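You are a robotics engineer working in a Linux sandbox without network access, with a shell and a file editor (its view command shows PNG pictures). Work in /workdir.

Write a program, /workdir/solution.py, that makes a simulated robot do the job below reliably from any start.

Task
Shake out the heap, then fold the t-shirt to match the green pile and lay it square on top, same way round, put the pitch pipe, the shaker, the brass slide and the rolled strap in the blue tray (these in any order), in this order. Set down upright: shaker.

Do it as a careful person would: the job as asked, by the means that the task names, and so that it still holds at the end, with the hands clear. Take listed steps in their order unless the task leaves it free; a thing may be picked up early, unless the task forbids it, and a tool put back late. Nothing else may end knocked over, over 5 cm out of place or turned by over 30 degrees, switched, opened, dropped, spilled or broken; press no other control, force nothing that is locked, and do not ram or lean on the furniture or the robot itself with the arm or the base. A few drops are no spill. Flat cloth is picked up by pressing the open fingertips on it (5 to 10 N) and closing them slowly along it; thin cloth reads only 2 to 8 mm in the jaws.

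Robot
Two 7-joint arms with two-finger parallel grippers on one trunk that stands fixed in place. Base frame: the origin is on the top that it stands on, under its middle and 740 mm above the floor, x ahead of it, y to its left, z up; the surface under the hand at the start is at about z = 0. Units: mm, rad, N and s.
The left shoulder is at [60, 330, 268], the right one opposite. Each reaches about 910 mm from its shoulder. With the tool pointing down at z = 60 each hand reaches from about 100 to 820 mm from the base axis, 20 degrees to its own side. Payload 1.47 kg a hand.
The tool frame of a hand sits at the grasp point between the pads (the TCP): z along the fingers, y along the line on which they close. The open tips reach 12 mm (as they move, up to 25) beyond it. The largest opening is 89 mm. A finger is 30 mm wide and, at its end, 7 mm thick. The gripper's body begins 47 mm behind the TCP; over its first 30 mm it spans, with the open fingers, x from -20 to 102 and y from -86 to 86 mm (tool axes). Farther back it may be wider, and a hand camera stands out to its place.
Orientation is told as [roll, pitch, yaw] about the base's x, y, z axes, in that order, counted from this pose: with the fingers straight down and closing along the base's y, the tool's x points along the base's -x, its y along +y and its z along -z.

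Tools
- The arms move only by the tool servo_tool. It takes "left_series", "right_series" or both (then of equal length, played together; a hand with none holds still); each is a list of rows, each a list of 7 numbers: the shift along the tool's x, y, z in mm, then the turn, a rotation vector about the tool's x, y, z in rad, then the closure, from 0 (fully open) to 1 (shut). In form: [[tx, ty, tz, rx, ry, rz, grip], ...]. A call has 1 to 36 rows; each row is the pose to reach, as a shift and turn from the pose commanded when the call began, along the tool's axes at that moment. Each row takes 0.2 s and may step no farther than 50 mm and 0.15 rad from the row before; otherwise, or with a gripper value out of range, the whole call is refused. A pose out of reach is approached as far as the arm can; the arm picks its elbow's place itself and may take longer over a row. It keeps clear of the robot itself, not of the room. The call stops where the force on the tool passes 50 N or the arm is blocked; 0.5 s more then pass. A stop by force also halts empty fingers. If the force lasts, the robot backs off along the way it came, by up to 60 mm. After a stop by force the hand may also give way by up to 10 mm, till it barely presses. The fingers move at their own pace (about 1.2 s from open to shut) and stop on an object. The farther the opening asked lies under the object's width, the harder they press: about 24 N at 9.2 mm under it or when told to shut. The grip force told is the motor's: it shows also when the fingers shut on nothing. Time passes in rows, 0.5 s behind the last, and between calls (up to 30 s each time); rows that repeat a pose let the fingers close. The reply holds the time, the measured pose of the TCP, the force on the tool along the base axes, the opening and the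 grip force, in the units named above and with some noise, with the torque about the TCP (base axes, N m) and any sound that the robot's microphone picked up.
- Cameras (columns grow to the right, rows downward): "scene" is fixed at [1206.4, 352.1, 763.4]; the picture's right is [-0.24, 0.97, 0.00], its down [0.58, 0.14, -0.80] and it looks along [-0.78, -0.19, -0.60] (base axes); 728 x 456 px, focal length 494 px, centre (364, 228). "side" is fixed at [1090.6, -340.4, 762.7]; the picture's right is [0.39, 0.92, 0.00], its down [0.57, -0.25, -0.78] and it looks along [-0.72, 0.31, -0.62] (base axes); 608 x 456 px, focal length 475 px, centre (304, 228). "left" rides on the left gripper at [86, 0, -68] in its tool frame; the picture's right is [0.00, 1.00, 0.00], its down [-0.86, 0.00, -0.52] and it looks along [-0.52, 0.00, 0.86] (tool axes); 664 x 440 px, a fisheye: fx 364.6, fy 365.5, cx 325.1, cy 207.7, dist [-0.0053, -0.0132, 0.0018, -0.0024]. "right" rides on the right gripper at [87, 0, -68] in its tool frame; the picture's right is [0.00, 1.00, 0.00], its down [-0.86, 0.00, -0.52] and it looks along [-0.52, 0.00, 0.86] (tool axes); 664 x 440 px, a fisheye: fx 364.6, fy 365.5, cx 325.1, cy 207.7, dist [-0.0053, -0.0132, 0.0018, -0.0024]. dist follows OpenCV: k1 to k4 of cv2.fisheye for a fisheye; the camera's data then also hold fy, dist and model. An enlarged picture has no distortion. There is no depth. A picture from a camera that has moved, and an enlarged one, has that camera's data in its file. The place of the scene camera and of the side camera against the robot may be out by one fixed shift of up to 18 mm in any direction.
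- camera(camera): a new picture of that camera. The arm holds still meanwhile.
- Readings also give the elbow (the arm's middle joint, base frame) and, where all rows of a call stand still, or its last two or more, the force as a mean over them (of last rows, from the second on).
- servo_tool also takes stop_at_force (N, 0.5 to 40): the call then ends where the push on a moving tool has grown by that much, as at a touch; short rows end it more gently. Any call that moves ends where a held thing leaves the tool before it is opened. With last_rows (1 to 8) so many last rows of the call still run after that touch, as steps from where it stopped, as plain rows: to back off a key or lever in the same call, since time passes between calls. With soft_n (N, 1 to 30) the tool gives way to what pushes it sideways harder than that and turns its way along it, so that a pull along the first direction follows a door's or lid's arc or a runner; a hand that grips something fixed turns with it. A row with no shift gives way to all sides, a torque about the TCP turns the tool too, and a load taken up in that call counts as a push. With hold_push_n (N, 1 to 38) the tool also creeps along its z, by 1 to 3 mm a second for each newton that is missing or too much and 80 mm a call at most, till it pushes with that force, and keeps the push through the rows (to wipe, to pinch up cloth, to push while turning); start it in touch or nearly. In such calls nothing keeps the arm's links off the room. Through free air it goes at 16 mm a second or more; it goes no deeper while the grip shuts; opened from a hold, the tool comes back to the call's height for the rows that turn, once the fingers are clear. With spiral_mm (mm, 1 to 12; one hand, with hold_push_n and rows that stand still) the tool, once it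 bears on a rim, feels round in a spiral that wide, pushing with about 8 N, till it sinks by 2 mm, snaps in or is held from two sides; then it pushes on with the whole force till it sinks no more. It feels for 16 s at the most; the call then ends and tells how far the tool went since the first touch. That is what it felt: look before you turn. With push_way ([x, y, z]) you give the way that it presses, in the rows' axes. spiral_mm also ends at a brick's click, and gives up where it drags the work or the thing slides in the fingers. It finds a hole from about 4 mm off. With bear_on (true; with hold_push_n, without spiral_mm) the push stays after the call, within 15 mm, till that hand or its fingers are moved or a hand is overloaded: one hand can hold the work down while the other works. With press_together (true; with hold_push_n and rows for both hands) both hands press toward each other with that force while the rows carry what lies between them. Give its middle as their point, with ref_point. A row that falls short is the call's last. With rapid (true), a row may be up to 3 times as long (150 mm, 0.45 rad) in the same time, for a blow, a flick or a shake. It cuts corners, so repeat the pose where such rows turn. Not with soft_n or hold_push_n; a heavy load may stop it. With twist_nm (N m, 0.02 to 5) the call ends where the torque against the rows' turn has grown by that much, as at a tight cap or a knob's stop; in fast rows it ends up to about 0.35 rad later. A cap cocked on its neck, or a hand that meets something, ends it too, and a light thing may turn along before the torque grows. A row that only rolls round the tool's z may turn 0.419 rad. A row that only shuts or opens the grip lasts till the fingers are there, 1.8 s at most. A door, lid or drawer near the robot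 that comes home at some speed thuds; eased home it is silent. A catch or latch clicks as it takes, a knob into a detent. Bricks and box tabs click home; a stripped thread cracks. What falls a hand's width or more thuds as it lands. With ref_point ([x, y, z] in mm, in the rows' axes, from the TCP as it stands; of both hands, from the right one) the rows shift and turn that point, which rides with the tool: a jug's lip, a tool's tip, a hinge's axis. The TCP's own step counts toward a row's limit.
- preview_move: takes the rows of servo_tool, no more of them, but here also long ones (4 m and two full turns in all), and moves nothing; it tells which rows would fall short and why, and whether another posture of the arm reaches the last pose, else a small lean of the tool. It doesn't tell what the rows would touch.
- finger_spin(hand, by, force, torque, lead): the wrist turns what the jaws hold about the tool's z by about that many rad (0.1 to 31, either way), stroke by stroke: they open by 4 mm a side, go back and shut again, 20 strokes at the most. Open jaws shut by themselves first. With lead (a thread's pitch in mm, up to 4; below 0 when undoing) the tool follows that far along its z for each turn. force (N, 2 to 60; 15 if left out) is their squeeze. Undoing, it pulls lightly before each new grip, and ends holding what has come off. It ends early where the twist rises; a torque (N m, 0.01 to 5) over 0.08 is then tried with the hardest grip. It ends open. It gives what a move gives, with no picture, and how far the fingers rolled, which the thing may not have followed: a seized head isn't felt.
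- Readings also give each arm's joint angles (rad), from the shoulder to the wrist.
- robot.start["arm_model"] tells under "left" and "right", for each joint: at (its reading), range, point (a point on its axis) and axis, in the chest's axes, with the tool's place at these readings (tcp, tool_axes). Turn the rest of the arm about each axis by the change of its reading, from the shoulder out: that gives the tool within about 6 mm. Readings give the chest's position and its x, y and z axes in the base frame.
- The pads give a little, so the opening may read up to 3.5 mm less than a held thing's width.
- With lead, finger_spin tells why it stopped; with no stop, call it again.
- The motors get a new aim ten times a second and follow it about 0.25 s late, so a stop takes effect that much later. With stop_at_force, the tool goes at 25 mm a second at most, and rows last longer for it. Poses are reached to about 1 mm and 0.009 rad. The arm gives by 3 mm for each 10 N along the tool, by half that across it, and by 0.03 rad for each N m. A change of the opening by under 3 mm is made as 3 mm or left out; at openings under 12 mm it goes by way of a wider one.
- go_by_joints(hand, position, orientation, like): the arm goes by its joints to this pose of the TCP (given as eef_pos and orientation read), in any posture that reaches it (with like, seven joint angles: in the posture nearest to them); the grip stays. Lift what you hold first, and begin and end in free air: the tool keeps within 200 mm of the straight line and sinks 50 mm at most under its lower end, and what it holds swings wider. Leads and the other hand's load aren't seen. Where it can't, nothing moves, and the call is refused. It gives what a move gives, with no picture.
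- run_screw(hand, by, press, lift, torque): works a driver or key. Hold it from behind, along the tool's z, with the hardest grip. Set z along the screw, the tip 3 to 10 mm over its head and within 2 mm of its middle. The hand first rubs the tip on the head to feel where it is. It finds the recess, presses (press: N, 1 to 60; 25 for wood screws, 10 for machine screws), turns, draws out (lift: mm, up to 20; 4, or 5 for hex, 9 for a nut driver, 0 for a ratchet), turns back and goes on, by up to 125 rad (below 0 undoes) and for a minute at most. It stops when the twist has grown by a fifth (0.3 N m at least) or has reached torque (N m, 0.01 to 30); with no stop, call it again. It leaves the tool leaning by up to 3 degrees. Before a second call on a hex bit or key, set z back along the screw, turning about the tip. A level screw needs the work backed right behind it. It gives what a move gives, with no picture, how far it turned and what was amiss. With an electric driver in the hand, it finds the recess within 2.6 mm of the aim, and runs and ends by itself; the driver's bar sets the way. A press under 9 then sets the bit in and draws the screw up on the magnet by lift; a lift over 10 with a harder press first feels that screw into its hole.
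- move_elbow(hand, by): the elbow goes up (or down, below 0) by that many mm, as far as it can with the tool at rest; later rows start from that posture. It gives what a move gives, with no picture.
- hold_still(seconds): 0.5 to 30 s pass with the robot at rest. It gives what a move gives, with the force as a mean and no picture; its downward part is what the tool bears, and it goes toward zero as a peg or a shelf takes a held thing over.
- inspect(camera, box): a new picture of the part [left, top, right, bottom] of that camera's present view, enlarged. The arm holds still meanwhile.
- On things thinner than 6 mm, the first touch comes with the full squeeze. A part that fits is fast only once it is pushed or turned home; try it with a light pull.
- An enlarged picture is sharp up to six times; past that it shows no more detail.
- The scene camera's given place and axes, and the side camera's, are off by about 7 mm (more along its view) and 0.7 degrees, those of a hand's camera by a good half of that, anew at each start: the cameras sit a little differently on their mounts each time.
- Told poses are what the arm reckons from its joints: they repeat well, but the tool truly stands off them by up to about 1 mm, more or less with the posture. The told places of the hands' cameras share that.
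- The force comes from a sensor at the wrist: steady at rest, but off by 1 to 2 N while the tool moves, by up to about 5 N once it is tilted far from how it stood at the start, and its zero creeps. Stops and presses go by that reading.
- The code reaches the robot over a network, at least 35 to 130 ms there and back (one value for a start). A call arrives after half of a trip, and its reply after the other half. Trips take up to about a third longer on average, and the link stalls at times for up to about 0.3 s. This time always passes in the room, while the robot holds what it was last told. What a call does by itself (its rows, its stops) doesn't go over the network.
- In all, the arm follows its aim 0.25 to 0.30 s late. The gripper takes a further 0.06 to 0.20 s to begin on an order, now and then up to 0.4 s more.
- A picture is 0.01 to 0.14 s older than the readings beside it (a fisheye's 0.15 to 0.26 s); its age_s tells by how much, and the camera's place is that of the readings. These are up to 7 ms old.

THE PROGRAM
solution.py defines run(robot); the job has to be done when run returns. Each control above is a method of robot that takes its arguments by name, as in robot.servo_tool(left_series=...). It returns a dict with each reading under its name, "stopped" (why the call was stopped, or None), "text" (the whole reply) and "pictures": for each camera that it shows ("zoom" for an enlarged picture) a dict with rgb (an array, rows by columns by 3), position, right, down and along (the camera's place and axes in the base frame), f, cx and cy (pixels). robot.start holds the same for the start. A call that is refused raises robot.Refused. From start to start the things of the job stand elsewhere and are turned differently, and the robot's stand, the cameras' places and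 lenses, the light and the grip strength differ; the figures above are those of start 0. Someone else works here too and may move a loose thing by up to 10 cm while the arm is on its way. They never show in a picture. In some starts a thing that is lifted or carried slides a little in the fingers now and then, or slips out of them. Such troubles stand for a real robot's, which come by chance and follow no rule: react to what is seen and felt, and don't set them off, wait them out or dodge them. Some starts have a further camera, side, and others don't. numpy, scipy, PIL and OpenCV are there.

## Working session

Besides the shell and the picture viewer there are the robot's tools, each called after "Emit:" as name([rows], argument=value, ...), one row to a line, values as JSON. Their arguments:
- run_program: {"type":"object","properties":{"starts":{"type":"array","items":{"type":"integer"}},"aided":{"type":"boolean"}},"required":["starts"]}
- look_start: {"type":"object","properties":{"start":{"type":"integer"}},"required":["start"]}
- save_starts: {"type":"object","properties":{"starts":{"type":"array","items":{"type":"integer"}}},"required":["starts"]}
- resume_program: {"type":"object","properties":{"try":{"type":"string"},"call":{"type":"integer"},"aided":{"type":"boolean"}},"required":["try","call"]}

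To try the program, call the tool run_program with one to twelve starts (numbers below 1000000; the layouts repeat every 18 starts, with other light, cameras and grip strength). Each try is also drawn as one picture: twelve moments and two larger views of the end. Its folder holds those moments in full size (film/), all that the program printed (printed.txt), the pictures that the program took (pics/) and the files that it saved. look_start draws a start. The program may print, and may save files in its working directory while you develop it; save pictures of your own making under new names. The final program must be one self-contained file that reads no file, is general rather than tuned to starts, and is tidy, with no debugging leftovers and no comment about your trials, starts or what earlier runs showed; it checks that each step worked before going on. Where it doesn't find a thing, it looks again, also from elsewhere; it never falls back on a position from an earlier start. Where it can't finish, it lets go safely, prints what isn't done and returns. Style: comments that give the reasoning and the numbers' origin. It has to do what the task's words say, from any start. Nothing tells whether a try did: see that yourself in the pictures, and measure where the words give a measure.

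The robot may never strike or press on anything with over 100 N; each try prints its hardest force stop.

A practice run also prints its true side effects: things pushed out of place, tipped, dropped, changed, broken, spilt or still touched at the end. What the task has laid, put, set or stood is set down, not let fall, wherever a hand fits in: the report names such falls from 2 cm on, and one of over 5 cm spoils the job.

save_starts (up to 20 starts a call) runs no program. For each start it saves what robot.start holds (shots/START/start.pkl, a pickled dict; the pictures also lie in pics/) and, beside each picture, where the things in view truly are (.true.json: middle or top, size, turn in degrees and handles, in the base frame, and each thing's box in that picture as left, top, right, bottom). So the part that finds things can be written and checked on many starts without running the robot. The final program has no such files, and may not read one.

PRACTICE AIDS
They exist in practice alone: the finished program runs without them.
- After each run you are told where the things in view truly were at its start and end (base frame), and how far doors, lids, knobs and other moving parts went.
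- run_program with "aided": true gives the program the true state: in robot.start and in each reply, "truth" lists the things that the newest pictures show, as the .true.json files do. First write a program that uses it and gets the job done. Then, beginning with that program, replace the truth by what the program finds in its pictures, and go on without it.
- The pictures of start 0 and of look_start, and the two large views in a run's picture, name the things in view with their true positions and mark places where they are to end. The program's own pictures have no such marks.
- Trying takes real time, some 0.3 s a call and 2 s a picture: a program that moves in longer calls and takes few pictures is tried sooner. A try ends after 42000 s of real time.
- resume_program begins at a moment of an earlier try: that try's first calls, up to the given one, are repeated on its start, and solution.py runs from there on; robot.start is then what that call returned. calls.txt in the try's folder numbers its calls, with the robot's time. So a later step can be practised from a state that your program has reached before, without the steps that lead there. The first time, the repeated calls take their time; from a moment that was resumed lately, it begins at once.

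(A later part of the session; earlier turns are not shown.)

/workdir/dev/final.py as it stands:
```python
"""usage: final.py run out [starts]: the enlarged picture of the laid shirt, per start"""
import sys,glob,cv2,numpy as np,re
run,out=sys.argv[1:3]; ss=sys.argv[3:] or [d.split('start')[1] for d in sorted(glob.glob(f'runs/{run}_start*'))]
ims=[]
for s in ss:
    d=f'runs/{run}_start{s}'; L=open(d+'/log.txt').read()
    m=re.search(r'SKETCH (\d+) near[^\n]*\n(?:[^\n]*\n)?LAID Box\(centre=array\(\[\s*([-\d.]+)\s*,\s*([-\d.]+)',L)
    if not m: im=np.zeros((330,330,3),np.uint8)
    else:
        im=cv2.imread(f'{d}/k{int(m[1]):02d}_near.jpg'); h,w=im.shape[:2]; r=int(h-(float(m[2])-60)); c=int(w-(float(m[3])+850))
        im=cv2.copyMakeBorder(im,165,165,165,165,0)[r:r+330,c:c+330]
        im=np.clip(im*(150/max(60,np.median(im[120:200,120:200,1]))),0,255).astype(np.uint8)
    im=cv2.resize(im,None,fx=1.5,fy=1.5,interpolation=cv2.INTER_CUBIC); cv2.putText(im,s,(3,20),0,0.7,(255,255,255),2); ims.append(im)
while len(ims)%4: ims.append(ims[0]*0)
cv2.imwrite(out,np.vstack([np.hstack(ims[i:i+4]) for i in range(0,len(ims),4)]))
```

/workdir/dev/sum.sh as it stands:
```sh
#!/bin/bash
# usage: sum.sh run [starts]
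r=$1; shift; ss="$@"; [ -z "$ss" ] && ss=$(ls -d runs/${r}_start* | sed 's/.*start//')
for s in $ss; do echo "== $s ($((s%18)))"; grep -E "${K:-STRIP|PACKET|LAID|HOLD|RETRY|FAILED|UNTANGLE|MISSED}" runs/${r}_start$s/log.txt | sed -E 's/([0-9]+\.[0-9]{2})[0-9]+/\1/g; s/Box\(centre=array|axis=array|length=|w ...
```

Emit:
run_program(starts=[198,200,202,203,204,205,207,208,209,210,212,214])

```text
start 198: the program ran to its end; ended at 287 s after 190 calls; force stops 0; side effects: none; picture: runs/020_start198/film.png
truly, at the start (base frame, mm): green t-shirt middle [620.0, -365.0, 34.0], its own corners (two of the hem, then the upper outer ends) [[551.0, -367.0, 2.0], [607.0, -366.0, 1.0], [652.0, -457.0, 1.0], [558.0, -285.0, 5.0]], the middle of its top edge [712.0, -367.0, 2.0], 21% lying open; pitch pipe middle [236.0, 471.0, 9.0], turned -90.0 degrees; lesson box top [454.0, 429.0, 4.0], turned -92.0 degrees; shaker middle [219.0, 401.0, 26.0], turned -100.0 degrees; brass slide middle [298.0, 468.0, 25.0], turned -85.0 degrees; rolled strap middle [320.0, 366.0, 20.0], turned -90.0 degrees; folded green t-shirt middle [318.0, -247.0, 39.0], turned -71.0 degrees; folded green t-shirt middle [316.0, -242.0, 18.0], turned -74.0 degrees; shirt board middle [314.0, -245.0, 4.0], turned -73.0 degrees
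truly, at the end (base frame, mm): green t-shirt middle [303.0, -236.0, 65.0], its own corners (two of the hem, then the upper outer ends) [[363.0, -182.0, 59.0], [353.0, -249.0, 68.0], [323.0, -250.0, 67.0], [282.0, -185.0, 64.0]], the middle of its top edge [407.0, -190.0, 51.0], 27% lying open; pitch pipe middle [491.0, 452.0, 13.0], turned -121.0 degrees; lesson box top [454.0, 429.0, 4.0], turned -93.0 degrees; shaker middle [417.0, 394.0, 30.0], turned -102.0 degrees; brass slide middle [489.0, 386.0, 29.0], turned -87.0 degrees; rolled strap middle [419.0, 461.0, 24.0], turned -93.0 degrees; blue tray middle [454.0, 429.0, 18.0], turned -93.0 degrees
Done.

start 200: the program ran to its end; ended at 300 s after 202 calls; force stops 0; side effects: none; picture: runs/020_start200/film.png
truly, at the start (base frame, mm): green t-shirt middle [562.0, -426.0, 34.0], its own corners (two of the hem, then the upper outer ends) [[493.0, -426.0, 2.0], [549.0, -427.0, 1.0], [590.0, -520.0, 1.0], [504.0, -344.0, 5.0]], the middle of its top edge [654.0, -432.0, 2.0], 21% lying open; pitch pipe middle [190.0, 268.0, 9.0], turned -87.0 degrees; lesson box top [400.0, 269.0, 4.0], turned -88.0 degrees; shaker middle [174.0, 188.0, 26.0], turned -91.0 degrees; brass slide middle [271.0, 268.0, 25.0], turned -67.0 degrees; rolled strap middle [254.0, 175.0, 20.0], turned -98.0 degrees; blue tray middle [400.0, 269.0, 18.0], turned -88.0 degrees; napkin middle [582.0, 262.0, 18.0], its own corners [[606.0, 371.0, 1.0], [562.0, 289.0, 2.0], [546.0, 130.0, 1.0], [634.0, 239.0, 1.0]], 26% lying open; folded green t-shirt middle [291.0, -470.0, 39.0], turned -87.0 degrees
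truly, at the end (base frame, mm): green t-shirt middle [273.0, -473.0, 65.0], its own corners (two of the hem, then the upper outer ends) [[337.0, -464.0, 58.0], [361.0, -514.0, 61.0], [304.0, -523.0, 57.0], [285.0, -485.0, 54.0]], the middle of its top edge [363.0, -471.0, 57.0], 27% lying open; pitch pipe middle [436.0, 295.0, 13.0], turned -80.0 degrees; lesson box top [400.0, 269.0, 4.0], turned -88.0 degrees; shaker middle [367.0, 232.0, 30.0], turned -89.0 degrees; brass slide middle [441.0, 229.0, 29.0], turned -69.0 degrees; rolled strap middle [361.0, 298.0, 24.0], turned -96.0 degrees; folded green t-shirt middle [291.0, -470.0, 39.0], turned -87.0 degrees; folded green t-shirt middle [291.0, -466.0, 18.0], turned -90.0 degrees; shirt board middle [289.0, -468.0, 4.0], turned -88.0 degrees
Trying again: the pitch pipe was missed
Done.

start 202: the program ran to its end; ended at 294 s after 193 calls; force stops 0; side effects: none; picture: runs/020_start202/film.png
truly, at the start (base frame, mm): green t-shirt middle [633.0, -293.0, 34.0], its own corners (two of the hem, then the upper outer ends) [[564.0, -286.0, 2.0], [620.0, -292.0, 1.0], [652.0, -389.0, 1.0], [581.0, -206.0, 5.0]], the middle of its top edge [723.0, -306.0, 2.0], 21% lying open; pitch pipe middle [228.0, 506.0, 9.0], turned -77.0 degrees; lesson box top [439.0, 499.0, 4.0], turned -90.0 degrees; shaker middle [239.0, 416.0, 26.0], turned -61.0 degrees; brass slide middle [305.0, 524.0, 25.0], turned -86.0 degrees; rolled strap middle [309.0, 445.0, 20.0], turned -87.0 degrees; folded green t-shirt middle [335.0, -202.0, 39.0], turned -110.0 degrees; folded green t-shirt middle [333.0, -196.0, 18.0], turned -112.0 degrees; shirt board middle [333.0, -198.0, 4.0], turned -111.0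 degrees
truly, at the end (base frame, mm): green t-shirt middle [323.0, -202.0, 63.0], its own corners (two of the hem, then the upper outer ends) [[423.0, -211.0, 59.0], [397.0, -253.0, 67.0], [322.0, -217.0, 63.0], [344.0, -247.0, 73.0]], the middle of its top edge [420.0, -238.0, 60.0], 27% lying open; pitch pipe middle [477.0, 523.0, 13.0], turned -78.0 degrees; lesson box top [439.0, 499.0, 4.0], turned -90.0 degrees; shaker middle [471.0, 463.0, 30.0], turned -62.0 degrees; brass slide middle [425.0, 483.0, 29.0], turned -82.0 degrees; rolled strap middle [402.0, 529.0, 24.0], turned -87.0 degrees; blue tray middle [439.0, 499.0, 18.0], turned -90.0 degrees
Trying again: a move was stopped: stopped in row 10 (left hand): the held thing left the tool; the commanded pose is now the measured one
Done.

start 203: the program ran to its end; ended at 274 s after 190 calls; force stops 0; side effects: none; picture: runs/020_start203/film.png
truly, at the start (base frame, mm): green t-shirt middle [636.0, -382.0, 34.0], its own corners (two of the hem, then the upper outer ends) [[567.0, -385.0, 2.0], [623.0, -383.0, 1.0], [668.0, -474.0, 1.0], [573.0, -303.0, 5.0]], the middle of its top edge [728.0, -383.0, 2.0], 21% lying open; pitch pipe middle [238.0, 414.0, 9.0], turned -92.0 degrees; lesson box top [452.0, 422.0, 4.0], turned -87.0 degrees; shaker middle [238.0, 312.0, 26.0], turned -81.0 degrees; brass slide middle [300.0, 413.0, 25.0], turned -90.0 degrees; rolled strap middle [317.0, 319.0, 20.0], turned -87.0 degrees
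truly, at the end (base frame, mm): green t-shirt middle [331.0, -365.0, 64.0], its own corners (two of the hem, then the upper outer ends) [[394.0, -357.0, 62.0], [386.0, -400.0, 60.0], [334.0, -444.0, 60.0], [359.0, -416.0, 77.0]], the middle of its top edge [443.0, -392.0, 51.0], 27% lying open; pitch pipe middle [489.0, 448.0, 13.0], turned -89.0 degrees; lesson box top [453.0, 421.0, 4.0], turned -87.0 degrees; shaker middle [420.0, 381.0, 30.0], turned -78.0 degrees; brass slide middle [493.0, 381.0, 29.0], turned -86.0 degrees; rolled strap middle [414.0, 446.0, 24.0], turned -84.0 degrees; folded green t-shirt middle [351.0, -368.0, 39.0], turned -104.0 degrees; folded green t-shirt middle [349.0, -366.0, 18.0], turned -107.0 degrees; blue tray middle [453.0, 421.0, 18.0], turned -87.0 degrees; shirt board middle [349.0, -364.0, 4.0], turned -105.0 degrees
Done.

start 204: the program ran to its end; ended at 292 s after 199 calls; force stops 0; side effects: none; picture: runs/020_start204/film.png
truly, at the start (base frame, mm): green t-shirt middle [625.0, -397.0, 34.0], its own corners (two of the hem, then the upper outer ends) [[556.0, -387.0, 2.0], [612.0, -396.0, 1.0], [640.0, -494.0, 1.0], [577.0, -308.0, 5.0]], the middle of its top edge [715.0, -415.0, 2.0], 21% lying open; pitch pipe middle [227.0, 416.0, 9.0], turned -84.0 degrees; lesson box top [455.0, 425.0, 4.0], turned -92.0 degrees; shaker middle [223.0, 335.0, 26.0], turned -95.0 degrees; brass slide middle [316.0, 393.0, 25.0], turned -101.0 degrees; rolled strap middle [313.0, 331.0, 20.0], turned -83.0 degrees; folded green t-shirt middle [315.0, -309.0, 39.0], turned -78.0 degrees; folded green t-shirt middle [315.0, -300.0, 18.0], turned -80.0 degrees; shirt board middle [312.0,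 -307.0, 4.0], turned -79.0 degrees
truly, at the end (base frame, mm): green t-shirt middle [303.0, -307.0, 65.0], its own corners (two of the hem, then the upper outer ends) [[368.0, -265.0, 64.0], [398.0, -277.0, 59.0], [358.0, -338.0, 59.0], [272.0, -285.0, 70.0]], the middle of its top edge [410.0, -292.0, 63.0], 26% lying open; pitch pipe middle [494.0, 447.0, 13.0], turned -101.0 degrees; lesson box top [455.0, 425.0, 4.0], turned -92.0 degrees; shaker middle [421.0, 390.0, 30.0], turned -98.0 degrees; brass slide middle [492.0, 381.0, 29.0], turned -38.0 degrees; rolled strap middle [419.0, 456.0, 24.0], turned -85.0 degrees; blue tray middle [455.0, 425.0, 18.0], turned -92.0 degrees; folded green t-shirt middle [315.0, -309.0, 39.0], turned -78.0 degrees
Done.

start 205: the program ran to its end; ended at 290 s after 196 calls; force stops 0; side effects: none; picture: runs/020_start205/film.png
truly, at the start (base frame, mm): green t-shirt middle [568.0, -67.0, 34.0], its own corners (two of the hem, then the upper outer ends) [[499.0, -64.0, 2.0], [554.0, -67.0, 1.0], [592.0, -162.0, 1.0], [512.0, 17.0, 5.0]], the middle of its top edge [659.0, -76.0, 2.0], 21% lying open; pitch pipe middle [198.0, 662.0, 9.0], turned -78.0 degrees; lesson box top [395.0, 679.0, 4.0], turned -90.0 degrees; shaker middle [172.0, 573.0, 26.0], turned -104.0 degrees; brass slide middle [263.0, 651.0, 25.0], turned -73.0 degrees; rolled strap middle [256.0, 580.0, 20.0], turned -93.0 degrees; folded green t-shirt middle [275.0, -92.0, 39.0], turned -94.0 degrees; folded green t-shirt middle [273.0, -93.0, 18.0], turned -96.0 degrees; shirt board middle [272.0, -89.0, 4.0], turned -95.0 degrees; blue tray middle [395.0, 679.0, 18.0], turned -90.0 degrees
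truly, at the end (base frame, mm): green t-shirt middle [253.0, -91.0, 64.0], its own corners (two of the hem, then the upper outer ends) [[321.0, -57.0, 58.0], [313.0, -124.0, 56.0], [264.0, -133.0, 65.0], [271.0, -42.0, 59.0]], the middle of its top edge [371.0, -108.0, 51.0], 29% lying open; pitch pipe middle [431.0, 703.0, 13.0], turned -78.0 degrees; lesson box top [395.0, 679.0, 4.0], turned -90.0 degrees; shaker middle [361.0, 641.0, 30.0], turned -104.0 degrees; brass slide middle [433.0, 640.0, 29.0], turned -72.0 degrees; rolled strap middle [359.0, 707.0, 24.0], turned -93.0 degrees; blue tray middle [395.0, 679.0, 18.0], turned -90.0 degrees; napkin middle [582.0, 662.0, 18.0], its own corners [[606.0, 771.0, 1.0], [562.0, 689.0, 2.0], [546.0, 530.0, 1.0], [634.0, 639.0, 1.0]], 26% lying open
Done.

start 207: the program ran to its end; ended at 294 s after 195 calls; force stops 0; side effects: none; picture: runs/020_start207/film.png
truly, at the start (base frame, mm): green t-shirt middle [640.0, -380.0, 34.0], its own corners (two of the hem, then the upper outer ends) [[571.0, -383.0, 2.0], [627.0, -382.0, 1.0], [671.0, -474.0, 1.0], [579.0, -300.0, 5.0]], the middle of its top edge [732.0, -383.0, 2.0], 21% lying open; pitch pipe middle [218.0, 320.0, 9.0], turned -78.0 degrees; lesson box top [455.0, 287.0, 4.0], turned -90.0 degrees; shaker middle [229.0, 235.0, 26.0], turned -66.0 degrees; brass slide middle [337.0, 302.0, 25.0], turned -101.0 degrees; rolled strap middle [330.0, 239.0, 20.0], turned -92.0 degrees; blue tray middle [455.0, 287.0, 18.0], turned -90.0 degrees; napkin middle [632.0, 312.0, 18.0], its own corners [[656.0, 421.0, 1.0], [612.0, 339.0, 2.0], [596.0, 180.0, 1.0], [684.0, 289.0, 1.0]], 26% lying open
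truly, at the end (base frame, mm): green t-shirt middle [297.0, -440.0, 66.0], its own corners (two of the hem, then the upper outer ends) [[363.0, -432.0, 68.0], [342.0, -475.0, 60.0], [300.0, -472.0, 59.0], [322.0, -484.0, 81.0]], the middle of its top edge [403.0, -476.0, 51.0], 26% lying open; pitch pipe middle [493.0, 311.0, 13.0], turned -78.0 degrees; lesson box top [455.0, 287.0, 4.0], turned -90.0 degrees; shaker middle [421.0, 249.0, 30.0], turned -66.0 degrees; brass slide middle [491.0, 246.0, 29.0], turned -10.0 degrees; rolled strap middle [419.0, 317.0, 24.0], turned -92.0 degrees; folded green t-shirt middle [316.0, -446.0, 39.0], turned -110.0 degrees; folded green t-shirt middle [314.0, -439.0, 18.0], turned -113.0 degrees; shirt board middle [314.0, -442.0, 4.0], turned -112.0 degrees
Done.

start 208: the program ran to its end; ended at 321 s after 231 calls; force stops 0; side effects: lesson box was pushed out of place; picture: runs/020_start208/film.png
truly, at the start (base frame, mm): green t-shirt middle [617.0, -477.0, 34.0], its own corners (two of the hem, then the upper outer ends) [[548.0, -483.0, 2.0], [604.0, -479.0, 1.0], [653.0, -569.0, 1.0], [551.0, -401.0, 5.0]], the middle of its top edge [708.0, -475.0, 2.0], 21% lying open; pitch pipe middle [241.0, 303.0, 9.0], turned -80.0 degrees; lesson box top [445.0, 314.0, 4.0], turned -88.0 degrees; shaker middle [244.0, 231.0, 26.0], turned -81.0 degrees; brass slide middle [309.0, 314.0, 25.0], turned -85.0 degrees; rolled strap middle [319.0, 214.0, 20.0], turned -84.0 degrees; blue tray middle [445.0, 314.0, 18.0], turned -88.0 degrees; napkin middle [632.0, 312.0, 18.0], its own corners [[656.0, 421.0, 1.0], [612.0, 339.0, 2.0], [596.0, 180.0, 1.0], [684.0, 289.0, 1.0]], 26% lying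 open; folded green t-shirt middle [330.0, -397.0, 39.0], turned -84.0 degrees; folded green t-shirt middle [330.0, -390.0, 18.0], turned -87.0 degrees; shirt board middle [327.0, -394.0, 4.0], turned -85.0 degrees
truly, at the end (base frame, mm): green t-shirt middle [317.0, -404.0, 64.0], its own corners (two of the hem, then the upper outer ends) [[393.0, -375.0, 67.0], [404.0, -414.0, 63.0], [316.0, -482.0, 67.0], [297.0, -351.0, 66.0]], the middle of its top edge [420.0, -392.0, 57.0], 27% lying open; pitch pipe middle [541.0, 365.0, 13.0], turned -89.0 degrees; lesson box top [504.0, 335.0, 4.0], turned -82.0 degrees; shaker middle [474.0, 295.0, 30.0], turned -88.0 degrees; brass slide middle [544.0, 300.0, 29.0], turned -76.0 degrees; rolled strap middle [460.0, 358.0, 24.0], turned -77.0 degrees; folded green t-shirt middle [330.0, -397.0, 39.0], turned -84.0 degrees; folded green t-shirt middle [330.0, -390.0, 18.0], turned -87.0 degrees; shirt board middle [327.0, -394.0, 4.0], turned -85.0 degrees
Done.

start 209: the program ran to its end; ended at 330 s after 214 calls; force stops 0; side effects: none; picture: runs/020_start209/film.png
truly, at the start (base frame, mm): green t-shirt middle [634.0, -483.0, 34.0], its own corners (two of the hem, then the upper outer ends) [[565.0, -480.0, 2.0], [620.0, -483.0, 1.0], [656.0, -579.0, 1.0], [579.0, -398.0, 5.0]], the middle of its top edge [725.0, -494.0, 2.0], 21% lying open; pitch pipe middle [235.0, 297.0, 9.0], turned -84.0 degrees; lesson box top [450.0, 324.0, 4.0], turned -94.0 degrees; shaker middle [236.0, 231.0, 26.0], turned -95.0 degrees; brass slide middle [330.0, 327.0, 25.0], turned -102.0 degrees; rolled strap middle [302.0, 221.0, 20.0], turned -75.0 degrees; blue tray middle [450.0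, 324.0, 18.0], turned -94.0 degrees
truly, at the end (base frame, mm): green t-shirt middle [337.0, -460.0, 63.0], its own corners (two of the hem, then the upper outer ends) [[422.0, -458.0, 59.0], [427.0, -495.0, 64.0], [376.0, -519.0, 59.0], [326.0, -394.0, 61.0]], the middle of its top edge [441.0, -461.0, 61.0], 25% lying open; pitch pipe middle [489.0, 347.0, 13.0], turned -88.0 degrees; lesson box top [450.0, 324.0, 4.0], turned -94.0 degrees; shaker middle [414.0, 292.0, 30.0], turned -68.0 degrees; brass slide middle [486.0, 281.0, 29.0], turned -109.0 degrees; rolled strap middle [416.0, 357.0, 24.0], turned -79.0 degrees; folded green t-shirt middle [347.0, -467.0, 39.0], turned -96.0 degrees; folded green t-shirt middle [345.0, -469.0, 18.0], turned -98.0 degrees; shirt board middle [344.0, -464.0, 4.0], turned -97.0 degrees
Done.

start 210: the program ran to its end; ended at 309 s after 212 calls; force stops 0; side effects: none; picture: runs/020_start210/film.png
truly, at the start (base frame, mm): green t-shirt middle [631.0, -441.0, 34.0], its own corners (two of the hem, then the upper outer ends) [[562.0, -439.0, 2.0], [618.0, -441.0, 1.0], [655.0, -536.0, 1.0], [574.0, -357.0, 5.0]], the middle of its top edge [722.0, -450.0, 2.0], 21% lying open; pitch pipe middle [237.0, 367.0, 9.0], turned -86.0 degrees; lesson box top [448.0, 352.0, 4.0], turned -89.0 degrees; shaker middle [231.0, 290.0, 26.0], turned -111.0 degrees; brass slide middle [298.0, 380.0, 25.0], turned -57.0 degrees; rolled strap middle [305.0, 287.0, 20.0], turned -67.0 degrees; blue tray middle [448.0, 352.0, 18.0], turned -89.0 degrees; napkin middle [632.0, 362.0, 18.0], its own corners [[656.0, 471.0, 1.0], [612.0, 389.0, 2.0], [596.0, 230.0, 1.0], [684.0, 339.0, 1.0]],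 26% lying open
truly, at the end (base frame, mm): green t-shirt middle [322.0, -388.0, 63.0], its own corners (two of the hem, then the upper outer ends) [[392.0, -322.0, 58.0], [401.0, -382.0, 62.0], [354.0, -434.0, 59.0], [318.0, -364.0, 65.0]], the middle of its top edge [416.0, -338.0, 51.0], 28% lying open; pitch pipe middle [486.0, 377.0, 13.0], turned -115.0 degrees; lesson box top [448.0, 351.0, 4.0], turned -89.0 degrees; shaker middle [415.0, 314.0, 30.0], turned -110.0 degrees; brass slide middle [487.0, 310.0, 29.0], turned -57.0 degrees; rolled strap middle [411.0, 381.0, 24.0], turned -66.0 degrees; folded green t-shirt middle [331.0, -386.0, 39.0], turned -67.0 degrees; folded green t-shirt middle [328.0, -384.0, 18.0], turned -69.0 degrees; shirt board middle [327.0, -384.0, 4.0], turned -68.0 degrees
Done.

start 212: the program ran to its end; ended at 269 s after 185 calls; force stops 0; side effects: none; picture: runs/020_start212/film.png
truly, at the start (base frame, mm): green t-shirt middle [630.0, -383.0, 34.0], its own corners (two of the hem, then the upper outer ends) [[562.0, -393.0, 2.0], [617.0, -386.0, 1.0], [671.0, -472.0, 1.0], [559.0, -311.0, 5.0]], the middle of its top edge [721.0, -375.0, 2.0], 21% lying open; pitch pipe middle [232.0, 393.0, 9.0], turned -96.0 degrees; lesson box top [447.0, 392.0, 4.0], turned -97.0 degrees; shaker middle [230.0, 313.0, 26.0], turned -93.0 degrees; brass slide middle [317.0, 404.0, 25.0], turned -95.0 degrees; rolled strap middle [300.0, 344.0, 20.0], turned -89.0 degrees; blue tray middle [447.0, 392.0, 18.0], turned -97.0 degrees; napkin middle [632.0, 412.0, 18.0], its own corners [[656.0, 521.0, 1.0], [612.0, 439.0, 2.0], [596.0, 280.0, 1.0], [684.0, 389.0, 1.0]], 26% lying open
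truly, at the end (base frame, mm): green t-shirt middle [331.0, -364.0, 64.0], its own corners (two of the hem, then the upper outer ends) [[428.0, -357.0, 60.0], [416.0, -420.0, 55.0], [333.0, -391.0, 61.0], [344.0, -335.0, 65.0]], the middle of its top edge [429.0, -383.0, 59.0], 26% lying open; pitch pipe middle [488.0, 412.0, 13.0], turned -133.0 degrees; lesson box top [448.0, 392.0, 4.0], turned -97.0 degrees; shaker middle [409.0, 359.0, 30.0], turned -86.0 degrees; brass slide middle [479.0, 348.0, 29.0], turned -150.0 degrees; rolled strap middle [415.0, 425.0, 24.0], turned -82.0 degrees; folded green t-shirt middle [342.0, -364.0, 39.0], turned -101.0 degrees; folded green t-shirt middle [341.0, -364.0, 18.0], turned -104.0 degrees; blue tray middle [448.0, 392.0, 18.0], turned -97.0 degrees; shirt board middle [340.0, -360.0, 4.0], turned -102.0 degrees
Done.

start 214: the program ran to its end; ended at 272 s after 192 calls; force stops 0; side effects: none; picture: runs/020_start214/film.png
truly, at the start (base frame, mm): green t-shirt middle [524.0, -496.0, 34.0], its own corners (two of the hem, then the upper outer ends) [[455.0, -494.0, 2.0], [511.0, -496.0, 1.0], [550.0, -591.0, 1.0], [467.0, -413.0, 5.0]], the middle of its top edge [616.0, -504.0, 2.0], 21% lying open; pitch pipe middle [135.0, 216.0, 9.0], turned -98.0 degrees; lesson box top [347.0, 190.0, 4.0], turned -94.0 degrees; shaker middle [149.0, 149.0, 26.0], turned -82.0 degrees; brass slide middle [220.0, 204.0, 25.0], turned -91.0 degrees; rolled strap middle [218.0, 113.0, 20.0], turned -82.0 degrees; blue tray middle [347.0, 190.0, 18.0], turned -94.0 degrees; napkin middle [532.0, 212.0, 18.0], its own corners [[556.0, 321.0, 1.0], [512.0, 239.0, 2.0], [496.0, 80.0, 1.0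], [584.0, 189.0, 1.0]], 26% lying open; folded green t-shirt middle [243.0, -573.0, 39.0], turned -110.0 degrees; folded green t-shirt middle [241.0, -566.0, 18.0], turned -113.0 degrees
truly, at the end (base frame, mm): green t-shirt middle [230.0, -566.0, 64.0], its own corners (two of the hem, then the upper outer ends) [[292.0, -572.0, 63.0], [293.0, -617.0, 57.0], [266.0, -576.0, 63.0], [235.0, -570.0, 63.0]], the middle of its top edge [313.0, -600.0, 51.0], 29% lying open; pitch pipe middle [389.0, 214.0, 13.0], turned -86.0 degrees; lesson box top [347.0, 192.0, 4.0], turned -94.0 degrees; shaker middle [312.0, 159.0, 30.0], turned -86.0 degrees; brass slide middle [382.0, 149.0, 29.0], turned -95.0 degrees; rolled strap middle [314.0, 227.0, 24.0], turned -86.0 degrees; folded green t-shirt middle [243.0, -573.0, 39.0], turned -110.0 degrees; folded green t-shirt middle [241.0, -566.0, 18.0], turned -113.0 degrees; shirt board middle [241.0, -569.0, 4.0], turned -111.0 degrees
Done.
```

```bash
cd /workdir && K='LAID|HOLD|RETRY|FAILED|UNTANGLE|MISSED|TROUBLE' W=150 dev/sum.sh 020; python3 dev/final.py 020 viz/f.jpg
```

```text
== 198 (0)
MISSED PINCH ['left']
HOLD 0.04 (-1, 0.15, 0) 0.11 (-1, 0.3, 0)
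HOLD 0.14 (1, 0.45, 0) 0.04 (-1, 0.15, 0)
LAID ([ 317.46, -232.38]), ([0.92, 0.39]), 227.06, 187.20) [-118.93 -91.73] [110.39 99.04] ([ 323.41, -232.22]), ([0.94, 0.33]), 216.28, 179.80)
== 200 (2)
HOLD 0.04 (-1, 0.15, 0) 0.04 (-1, 0.15, 0)
HOLD 0.26 (-1, 0.15, 0) 0.04 (-1, 0.15, 0)
LAID ([ 285.75, -471.28]), ([1. , 0.06]), 216.24, 212.95) [-111.63 -107.77] [104.91 105.28] ([ 289.31, -470.16]), ([1. , 0.06]), 216.16, 179.42)
TROUBLE the pitch pipe was missed
== 202 (4)
MISSED PINCH ['left']
HOLD 0.04 (-1, 0.15, 0) 0.13 (-1, 0.42, 0)
HOLD 0.04 (-1, 0.15, 0) 0.16 (-1, 0.15, 0)
LAID ([ 331.03, -204.81]), ([ 0.95, -0.32]), 213.39, 195.89) [-109.57 -102.52] [104.08 93.77] ([ 334.65, -200.88]), ([ 0.94, -0.34]), 217.65, 180.76)
TROUBLE a move was stopped: stopped in row 10 (left hand): the held thing left the tool; the commanded pose is now the measured one
== 203 (5)
HOLD 0.04 (-1, 0.15, 0) 0.04 (-1, 0.15, 0)
HOLD 0.04 (-1, 0.15, 0) 0.04 (-1, 0.15, 0)
LAID ([ 347.84, -364.6 ]), ([ 0.97, -0.26]), 235.60, 179.08) [-118.92 -88.11] [115.81 92.56] ([ 348.69, -366.08]), ([ 0.97, -0.24]), 216.71, 179.86)
== 204 (6)
MISSED PINCH ['left']
HOLD 0.04 (-1, 0.15, 0) 0.04 (-1, 0.15, 0)
HOLD 0.09 (-1, 0.3, 0) 0.04 (-1, 0.15, 0)
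LAID ([ 315.39, -305.47]), ([0.95, 0.3 ]), 213.64, 203.52) [-110.98 -95.68] [107.72 107.76] ([ 314.39, -307.52]), ([0.97, 0.23]), 217.17, 180.29)
== 205 (7)
MISSED PINCH ['left']
HOLD 0.09 (-1, 0.3, 0) 0.15 (1, 0.45, 0)
HOLD 0.04 (-1, 0.15, 0) 0.1 (-1, 0.15, 0)
LAID ([266.34, -92.64]), ([ 0.99, -0.11]), 230.52, 204.67) [-121.02 -108.95] [110.51 97.53] ([273.53, -89.91]), ([ 1. , -0.06]), 217.60, 180.20)
== 207 (9)
HOLD 0.04 (-1, 0.15, 0) 0.04 (-1, 0.15, 0)
HOLD 0.04 (-1, 0.15, 0) 0.04 (-1, 0.15, 0)
LAID ([ 310.52, -441.28]), ([ 0.95, -0.32]), 225.89, 185.72) [-118.1 -91.21] [108.9 95.41] ([ 314.04, -443.45]), ([ 0.94, -0.34]), 217.58, 179.53)
== 208 (10)
MISSED PINCH ['left']
HOLD 0.04 (-1, 0.15, 0) 0.04 (-1, 0.15, 0)
HOLD 0.1 (-1, 0.15, 0) 0.04 (-1, 0.15, 0)
LAID ([ 326.79, -400.97]), ([1. , 0.07]), 212.21, 199.38) [-111.22 -105. ] [106.2 96.23] ([ 328.08, -394.43]), ([0.99, 0.11]), 217.67, 180.03)
== 209 (11)
HOLD 0.06 (-1, 0.15, 0) 0.04 (-1, 0.15, 0)
HOLD 0.09 (-1, 0.3, 0) 0.04 (-1, 0.15, 0)
LAID ([ 344.66, -463.14]), ([ 1. , -0.07]), 208.32, 184.08) [-103.28 -89.2 ] [105.46 95.73] ([ 344.08, -465.11]), ([ 1. , -0.09]), 215.70, 179.71)
== 210 (12)
HOLD 0.04 (-1, 0.15, 0) 0.04 (-1, 0.15, 0)
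HOLD 0.36 (1, 0.45, 0) 0.13 (-1, 0.42, 0)
LAID ([ 331.29, -380.67]), ([0.9 , 0.43]), 220.45, 200.26) [-106.6 -95.63] [114.61 105.75] ([ 330.09, -386.41]), ([0.91, 0.41]), 217.94, 180.46)
== 212 (14)
HOLD 0.04 (-1, 0.15, 0) 0.04 (-1, 0.15, 0)
HOLD 0.04 (-1, 0.15, 0) 0.04 (-1, 0.15, 0)
LAID ([ 339.71, -365.77]), ([ 0.99, -0.16]), 208.87, 194.83) [-103.63 -100.97] [105.73 94.5 ] ([ 340.12, -362.2 ]), ([ 0.98, -0.18]), 217.79, 179.59)
== 214 (16)
HOLD 0.04 (-1, 0.15, 0) 0.53 (-1, 0.42, 0.4)
HOLD 0.27 (1, 0.78, 0) 0.04 (-1, 0.15, 0)
LAID ([ 243.44, -570.29]), ([ 0.96, -0.29]), 221.96, 213.49) [-110.23 -102.32] [114.61 109.21] ([ 240.83, -571.53]), ([ 0.94, -0.33]), 217.42, 179.97)
UNTANGLE
```

View /workdir/runs/020_start208/film.png

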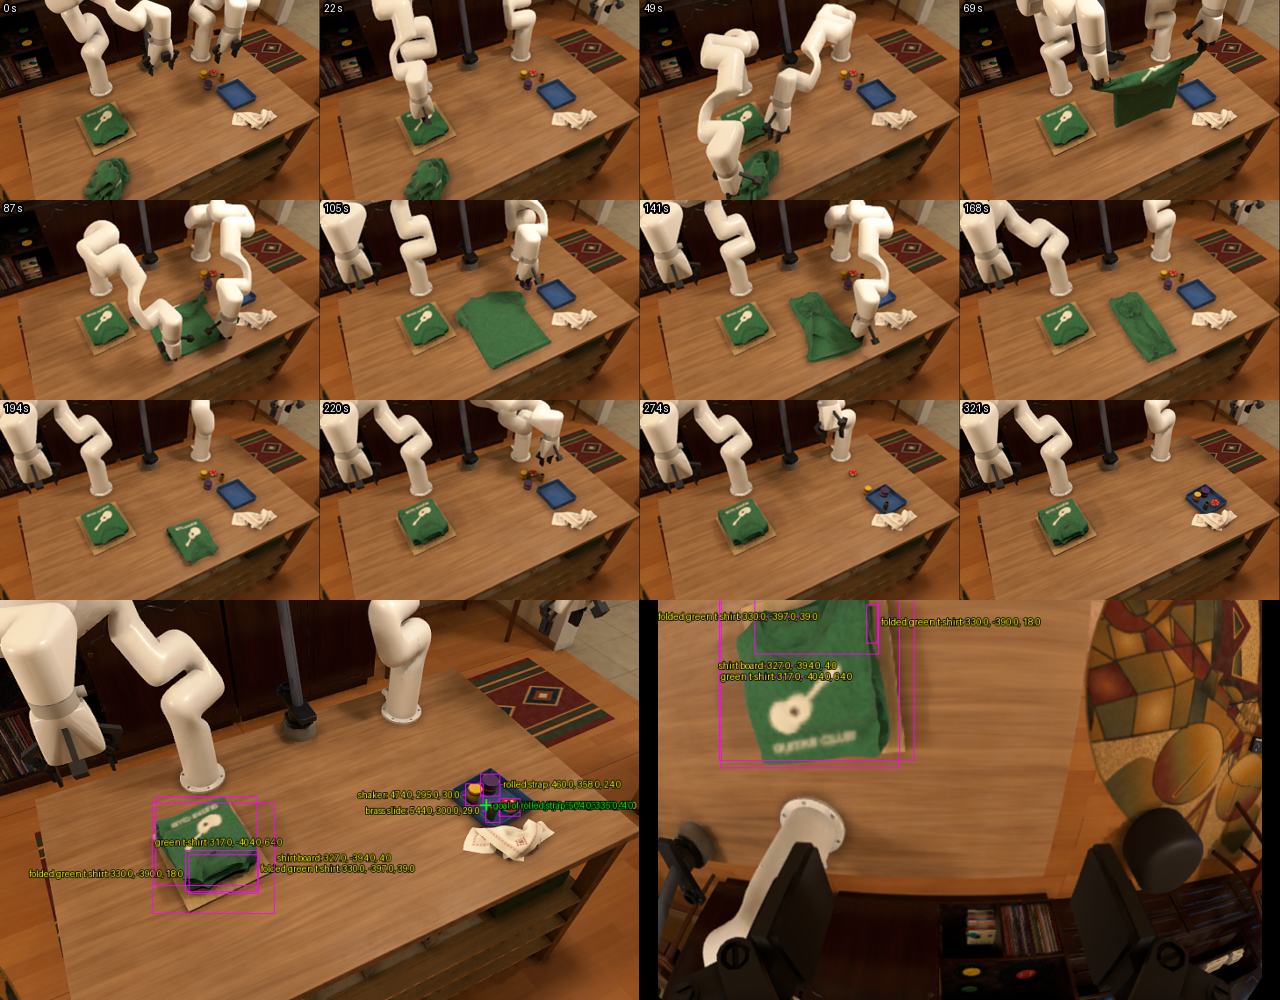

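```bash
cd /workdir && sed -n '/^LAID/,$p' runs/020_start208/log.txt | grep -v -E "^   err|SKETCH" | sed -E 's/ r:\[[^E]*E\[[^]]*\]//; s/wall=[0-9]+ //; s/; the commanded pose.*//; s/: the force on the tool changed.*//' | cut -c1-200 | head -80
```

```text
LAID Box(centre=array([ 326.79, -400.97]), axis=array([1.  , 0.07]), length=212.21059756689883, width=199.3830390965831) [-111.22 -105.  ] [106.2   96.23] Box(centre=array([ 328.08, -394.43]), axis=ar
  t=217.8 dt=2.7 n=5 {'rapid': True} l:[358.6, 287.1, 357.1] e=2 F[-0.3, -0.5, -0.5] w=88.9 E[-73, 105, 412]
   see ('pitch', 0.5, [239.0, 304.0], None) ('shake', 0.6, [241.0, 231.0], None) ('brass', 3.5, [194.0, 658.0], array([0., 1.])) ('brass', 0.7, [306.0, 316.0], None) ('rolle', 0.5, [319.0, 216.0], Non
grasp brass slide 7.6 [1. 0.] 0 27.2
  t=219.8 dt=2.0 n=3 {'rapid': True} l:[304.6, 317.4, 148.6] e=3 F[0.0, 0.2, 0.0] w=41.8 E[-64, 105, 419]
   there brass slide 0.93
  t=220.9 dt=1.1 n=2  l:[304.2, 317.6, 86.3] e=3 F[-0.1, 0.1, 0.1] w=41.8 E[-50, 117, 444]
  t=223.6 dt=2.7 n=8 {'stop_at_force': 6} l:[304.7, 317.2, 47.8] e=2 F[-0.1, 0.1, 0.1] w=41.8 E[-7, 236, 542]
  t=225.0 dt=1.4 n=1  l:[304.5, 317.2, 48.2] e=3 F[0.1, 0.0, 0.0] w=24.8 E[-10, 235, 542]
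  t=227.6 dt=2.6 n=10  l:[480.4, 276.3, 92.3] e=2 F[0.0, 0.3, -0.9] w=24.8 E[138, 366, 553]
  t=231.3 dt=3.7 n=16 {'stop_at_force': 3} l:[478.9, 275.8, 52.1] e=8 F[-0.4, 0.0, 0.5] w=24.8 E[168, 391, 538] stopped in row 16 (left hand)
   set brass slide True 1.1000000000000014
  t=232.3 dt=1.0 n=1  l:[479.3, 276.7, 52.1] e=1 F[0.0, 0.1, -0.1] w=35.3 E[168, 390, 538]
  t=233.3 dt=1.0 n=2  l:[479.3, 275.9, 121.9] e=0 F[-0.1, 0.2, -0.2] w=35.3 E[113, 326, 561]
  t=234.9 dt=1.6 n=5 {'rapid': True} l:[334.9, 265.1, 355.9] e=1 F[-0.6, -0.4, -0.7] w=88.9 E[-142, 181, 428]
   see ('pitch', 0.4, [237.0, 304.0], None) ('pitch', 3.2, [124.0, 641.0], None) ('shake', 0.6, [239.0, 232.0], None) ('rolle', 0.5, [317.0, 216.0], None)
  t=236.6 dt=1.7 n=4 {'rapid': True} l:[274.3, 435.3, 355.7] e=1 F[-0.3, -0.3, -0.6] w=88.9 E[-131, 184, 444]
   see ('pitch', 0.5, [240.0, 302.0], None) ('shake', 0.5, [243.0, 229.0], None) ('brass', 0.9, [482.0, 278.0], None) ('rolle', 0.9, [319.0, 216.0], None)
grasp rolled strap 7.0 [1. 0.] 0 31.6
  t=238.4 dt=1.8 n=4 {'rapid': True} l:[318.0, 215.6, 135.8] e=1 F[0.1, 0.4, 0.1] w=62.6 E[-90, 205, 491]
   there rolled strap 0.89
  t=239.5 dt=1.1 n=2  l:[318.3, 215.3, 75.3] e=1 F[0.2, 0.2, 0.3] w=62.6 E[-49, 210, 518]
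  t=241.7 dt=2.2 n=8 {'stop_at_force': 6} l:[318.2, 215.4, 35.8] e=1 F[0.0, 0.3, 0.0] w=62.6 E[4, 221, 538]
  t=243.6 dt=1.9 n=1  l:[318.1, 215.4, 35.7] e=1 F[0.0, 0.5, 0.3] w=45.7 E[4, 221, 538]
  t=246.0 dt=2.4 n=9  l:[405.7, 343.9, 79.8] e=1 F[0.0, 0.3, -0.3] w=45.7 E[75, 258, 556]
  t=249.7 dt=3.7 n=16 {'stop_at_force': 3} l:[404.4, 342.7, 39.4] e=6 F[-0.4, 0.6, 1.1] w=45.7 E[111, 324, 561] stopped in row 16 (left hand)
   set rolled strap True -0.20034179687500142
  t=250.7 dt=1.0 n=1  l:[405.3, 343.2, 39.6] e=1 F[0.1, 0.2, 0.0] w=55.1 E[111, 327, 560]
  t=251.8 dt=1.1 n=2  l:[405.2, 343.1, 109.9] e=1 F[0.1, 0.2, -0.1] w=55.4 E[51, 228, 547]
  t=253.2 dt=1.4 n=4 {'rapid': True} l:[352.8, 264.9, 355.4] e=1 F[-0.5, -0.3, -0.6] w=88.9 E[-119, 156, 430]
   see ('pitch', 0.5, [237.0, 303.0], None) ('pitch', 3.2, [137.0, 641.0], None) ('shake', 0.4, [240.0, 231.0], None) ('rolle', 0.9, [403.0, 344.0], None)
  t=254.7 dt=1.5 n=4 {'rapid': True} l:[292.8, 434.9, 355.8] e=1 F[-0.3, -0.5, -0.4] w=88.9 E[-103, 165, 456]
   see ('pitch', 0.5, [240.0, 304.0], None) ('shake', 0.7, [243.0, 231.0], None) ('brass', 1.0, [482.0, 282.0], None) ('rolle', 1.2, [403.0, 350.0], None)
grasp shaker 5.5 [1. 0.] 0 13.3
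  t=256.4 dt=1.7 n=4 {'rapid': True} l:[240.6, 230.8, 147.7] e=1 F[0.0, 0.3, 0.0] w=52.9 E[-183, 184, 360]
   there shaker 0.92
  t=258.0 dt=1.6 n=2  l:[241.1, 231.0, 86.4] e=1 F[0.4, 0.3, 0.0] w=52.9 E[-138, 322, 491]
  t=260.2 dt=2.2 n=8 {'stop_at_force': 6} l:[241.1, 230.9, 47.8] e=1 F[0.0, 0.2, 0.0] w=52.9 E[-74, 339, 534]
  t=261.6 dt=1.4 n=1  l:[241.0, 230.9, 47.9] e=1 F[-0.1, 0.3, 0.4] w=35.6 E[-74, 339, 534]
  t=264.0 dt=2.4 n=9  l:[409.3, 279.4, 91.9] e=1 F[-0.7, 0.4, -0.4] w=35.6 E[67, 314, 565]
  t=266.4 dt=2.4 n=16 {'stop_at_force': 3} l:[409.6, 279.4, 71.9] e=25 F[-0.3, 0.2, 0.5] w=35.6 E[84, 318, 563] stopped in row 9 (left hand)
   set shaker True 19.284033203125006
  t=267.6 dt=1.2 n=1  l:[409.6, 279.4, 71.8] e=0 F[0.0, 0.1, 0.0] w=45.7 E[84, 318, 563]
  t=268.6 dt=1.0 n=2  l:[408.8, 279.3, 142.1] e=1 F[0.2, 0.3, 0.3] w=45.7 E[27, 310, 562]
  t=270.1 dt=1.5 n=4 {'rapid': True} l:[352.8, 287.2, 355.7] e=1 F[-0.4, -0.3, -0.4] w=88.9 E[-149, 306, 478]
   see ('pitch', 0.5, [239.0, 304.0], None) ('shake', 0.5, [411.0, 280.0], None) ('brass', 3.3, [191.0, 658.0], array([0., 1.])) ('brass', 3.3, [551.0, 301.0], None) ('rolle', 1.1, [458.0, 359.0], Non
  t=271.8 dt=1.7 n=4 {'rapid': True} l:[292.9, 457.5, 355.4] e=1 F[-0.4, -0.5, -0.6] w=88.9 E[-170, 298, 455]
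   see ('pitch', 0.5, [240.0, 303.0], None) ('shake', 0.7, [411.0, 279.0], None) ('rolle', 2.0, [457.0, 361.0], None)
  t=273.9 dt=2.1 n=6 {'rapid': True} l:[292.3, 96.7, 355.3] e=2 F[-0.3, -0.3, -0.5] w=88.9 E[-161, 279, 459]
   see ('pitch', 0.4, [240.0, 305.0], None) ('shake', 0.8, [411.0, 281.0], None)
  t=275.4 dt=1.5 n=4 {'rapid': True} l:[262.9, 286.8, 305.2] e=1 F[-0.3, -0.3, -0.5] w=88.9 E[-219, 312, 370]
   see ('pitch', 0.4, [239.0, 305.0], None) ('shake', 1.2, [412.0, 282.0], None) ('brass', 3.3, [145.0, 660.0], array([0., 1.])) ('rolle', 3.4, [450.0, 360.0], None)
  t=277.3 dt=1.9 n=6 {'rapid': True} l:[393.2, 287.6, 525.7] e=1 F[-0.1, -0.2, -0.5] w=88.9 E[-62, 304, 538]
   see ('pitch', 0.8, [242.0, 305.0], None) ('shake', 0.8, [412.0, 280.0], None) ('rolle', 0.6, [461.0, 360.0], None)
grasp pitch pipe 2.7 [0.97 0.26] -0.2 49.8
  t=279.1 dt=1.8 n=5 {'rapid': True} l:[240.1, 305.6, 128.9] e=1 F[0.1, 0.4, 0.1] w=68.4 E[-117, 294, 505]
   there pitch pipe 0.8
  t=280.2 dt=1.1 n=2  l:[240.8, 305.0, 51.9] e=0 F[0.0, 0.3, 0.1] w=68.4 E[-44, 300, 545]
  t=281.8 dt=1.6 n=5 {'stop_at_force': 6} l:[240.7, 304.9, 29.6] e=0 F[0.0, 0.3, 0.2] w=68.4 E[-10, 304, 556]
  t=283.7 dt=1.9 n=1  l:[240.6, 304.9, 29.6] e=1 F[0.0, 0.5, 0.3] w=51.5 E[-10, 304, 556]
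  t=286.9 dt=3.2 n=13  l:[541.2, 365.1, 89.2] e=0 F[0.1, 0.2, -0.4] w=51.5 E[212, 360, 522]
  t=291.6 dt=4.7 n=21 {'stop_at_force': 3} l:[540.9, 364.4, 33.4] e=6 F[0.1, 0.4, 0.7] w=51.5 E[237, 366, 505] stopped in row 21 (left hand)
   set pitch pipe True -0.013438297952397704
  t=292.8 dt=1.2 n=1  l:[540.9, 364.4, 33.4] e=0 F[0.2, 0.4, 0.2] w=61.6 E[237, 365, 503]
  t=293.8 dt=1.0 n=2  l:[540.3, 364.8, 103.0] e=1 F[0.0, 0.4, -0.3] w=61.6 E[206, 358, 526]
  t=295.4 dt=1.6 n=5 {'rapid': True} l:[365.5, 320.0, 355.4] e=1 F[-0.3, -0.1, -0.5] w=88.9 E[-138, 285, 486]
   see ('pitch', 2.7, [545.0, 368.0], None) ('shake', 0.6, [409.0, 281.0], None) ('brass', 2.9, [548.0, 301.0], None) ('rolle', 0.6, [457.0, 361.0], None)
  t=296.9 dt=1.5 n=4 {'rapid': True} l:[306.2, 490.1, 355.1] e=1 F[-0.5, -0.3, -0.3] w=88.9 E[-143, 284, 481]
   see ('shake', 0.8, [411.0, 279.0], None) ('brass', 3.6, [165.0, 658.0], array([0., 1.])) ('rolle', 2.4, [457.0, 363.0], None)
  t=298.8 dt=1.9 n=6 {'rapid': True} l:[305.7, 129.8, 355.3] e=1 F[-0.1, -0.3, -0.4] w=88.9 E[-165, 261, 449]
   see ('pitch', 1.3, [542.0, 367.0], None) ('shake', 0.8, [412.0, 279.0], None)
  t=300.3 dt=1.5 n=4 {'rapid': True} l:[275.6, 319.5, 305.1] e=1 F[-0.3, -0.4, -0.4] w=88.9 E[-210, 275, 381]
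   see ('shake', 1.1, [412.0, 282.0], None) ('rolle', 2.1, [455.0, 361.0], None)
  t=302.2 dt=1.9 n=5 {'rapid': True} l:[405.9, 319.9, 525.6] e=1 F[-0.4, -0.3, -0.6] w=88.9 E[-51, 295, 542]
   see ('shake', 0.8, [410.0, 280.0], None) ('rolle', 0.4, [458.0, 360.0], None)
grasp shaker 1.4 [0.97 0.26] -0.2 4.8
  t=304.0 dt=1.8 n=5 {'rapid': True} l:[411.3, 281.6, 150.9] e=1 F[0.2, 0.5, 0.3] w=53.6 E[71, 314, 565]
   there shaker 0.72
  t=305.0 dt=1.0 n=2  l:[411.0, 281.7, 86.1] e=1 F[0.0, 0.7, -0.2] w=53.6 E[110, 324, 561]
  t=307.2 dt=2.2 n=8 {'stop_at_force': 6} l:[411.9, 282.3, 51.2] e=1 F[0.3, 0.2, 0.2] w=53.6 E[138, 331, 555]
```

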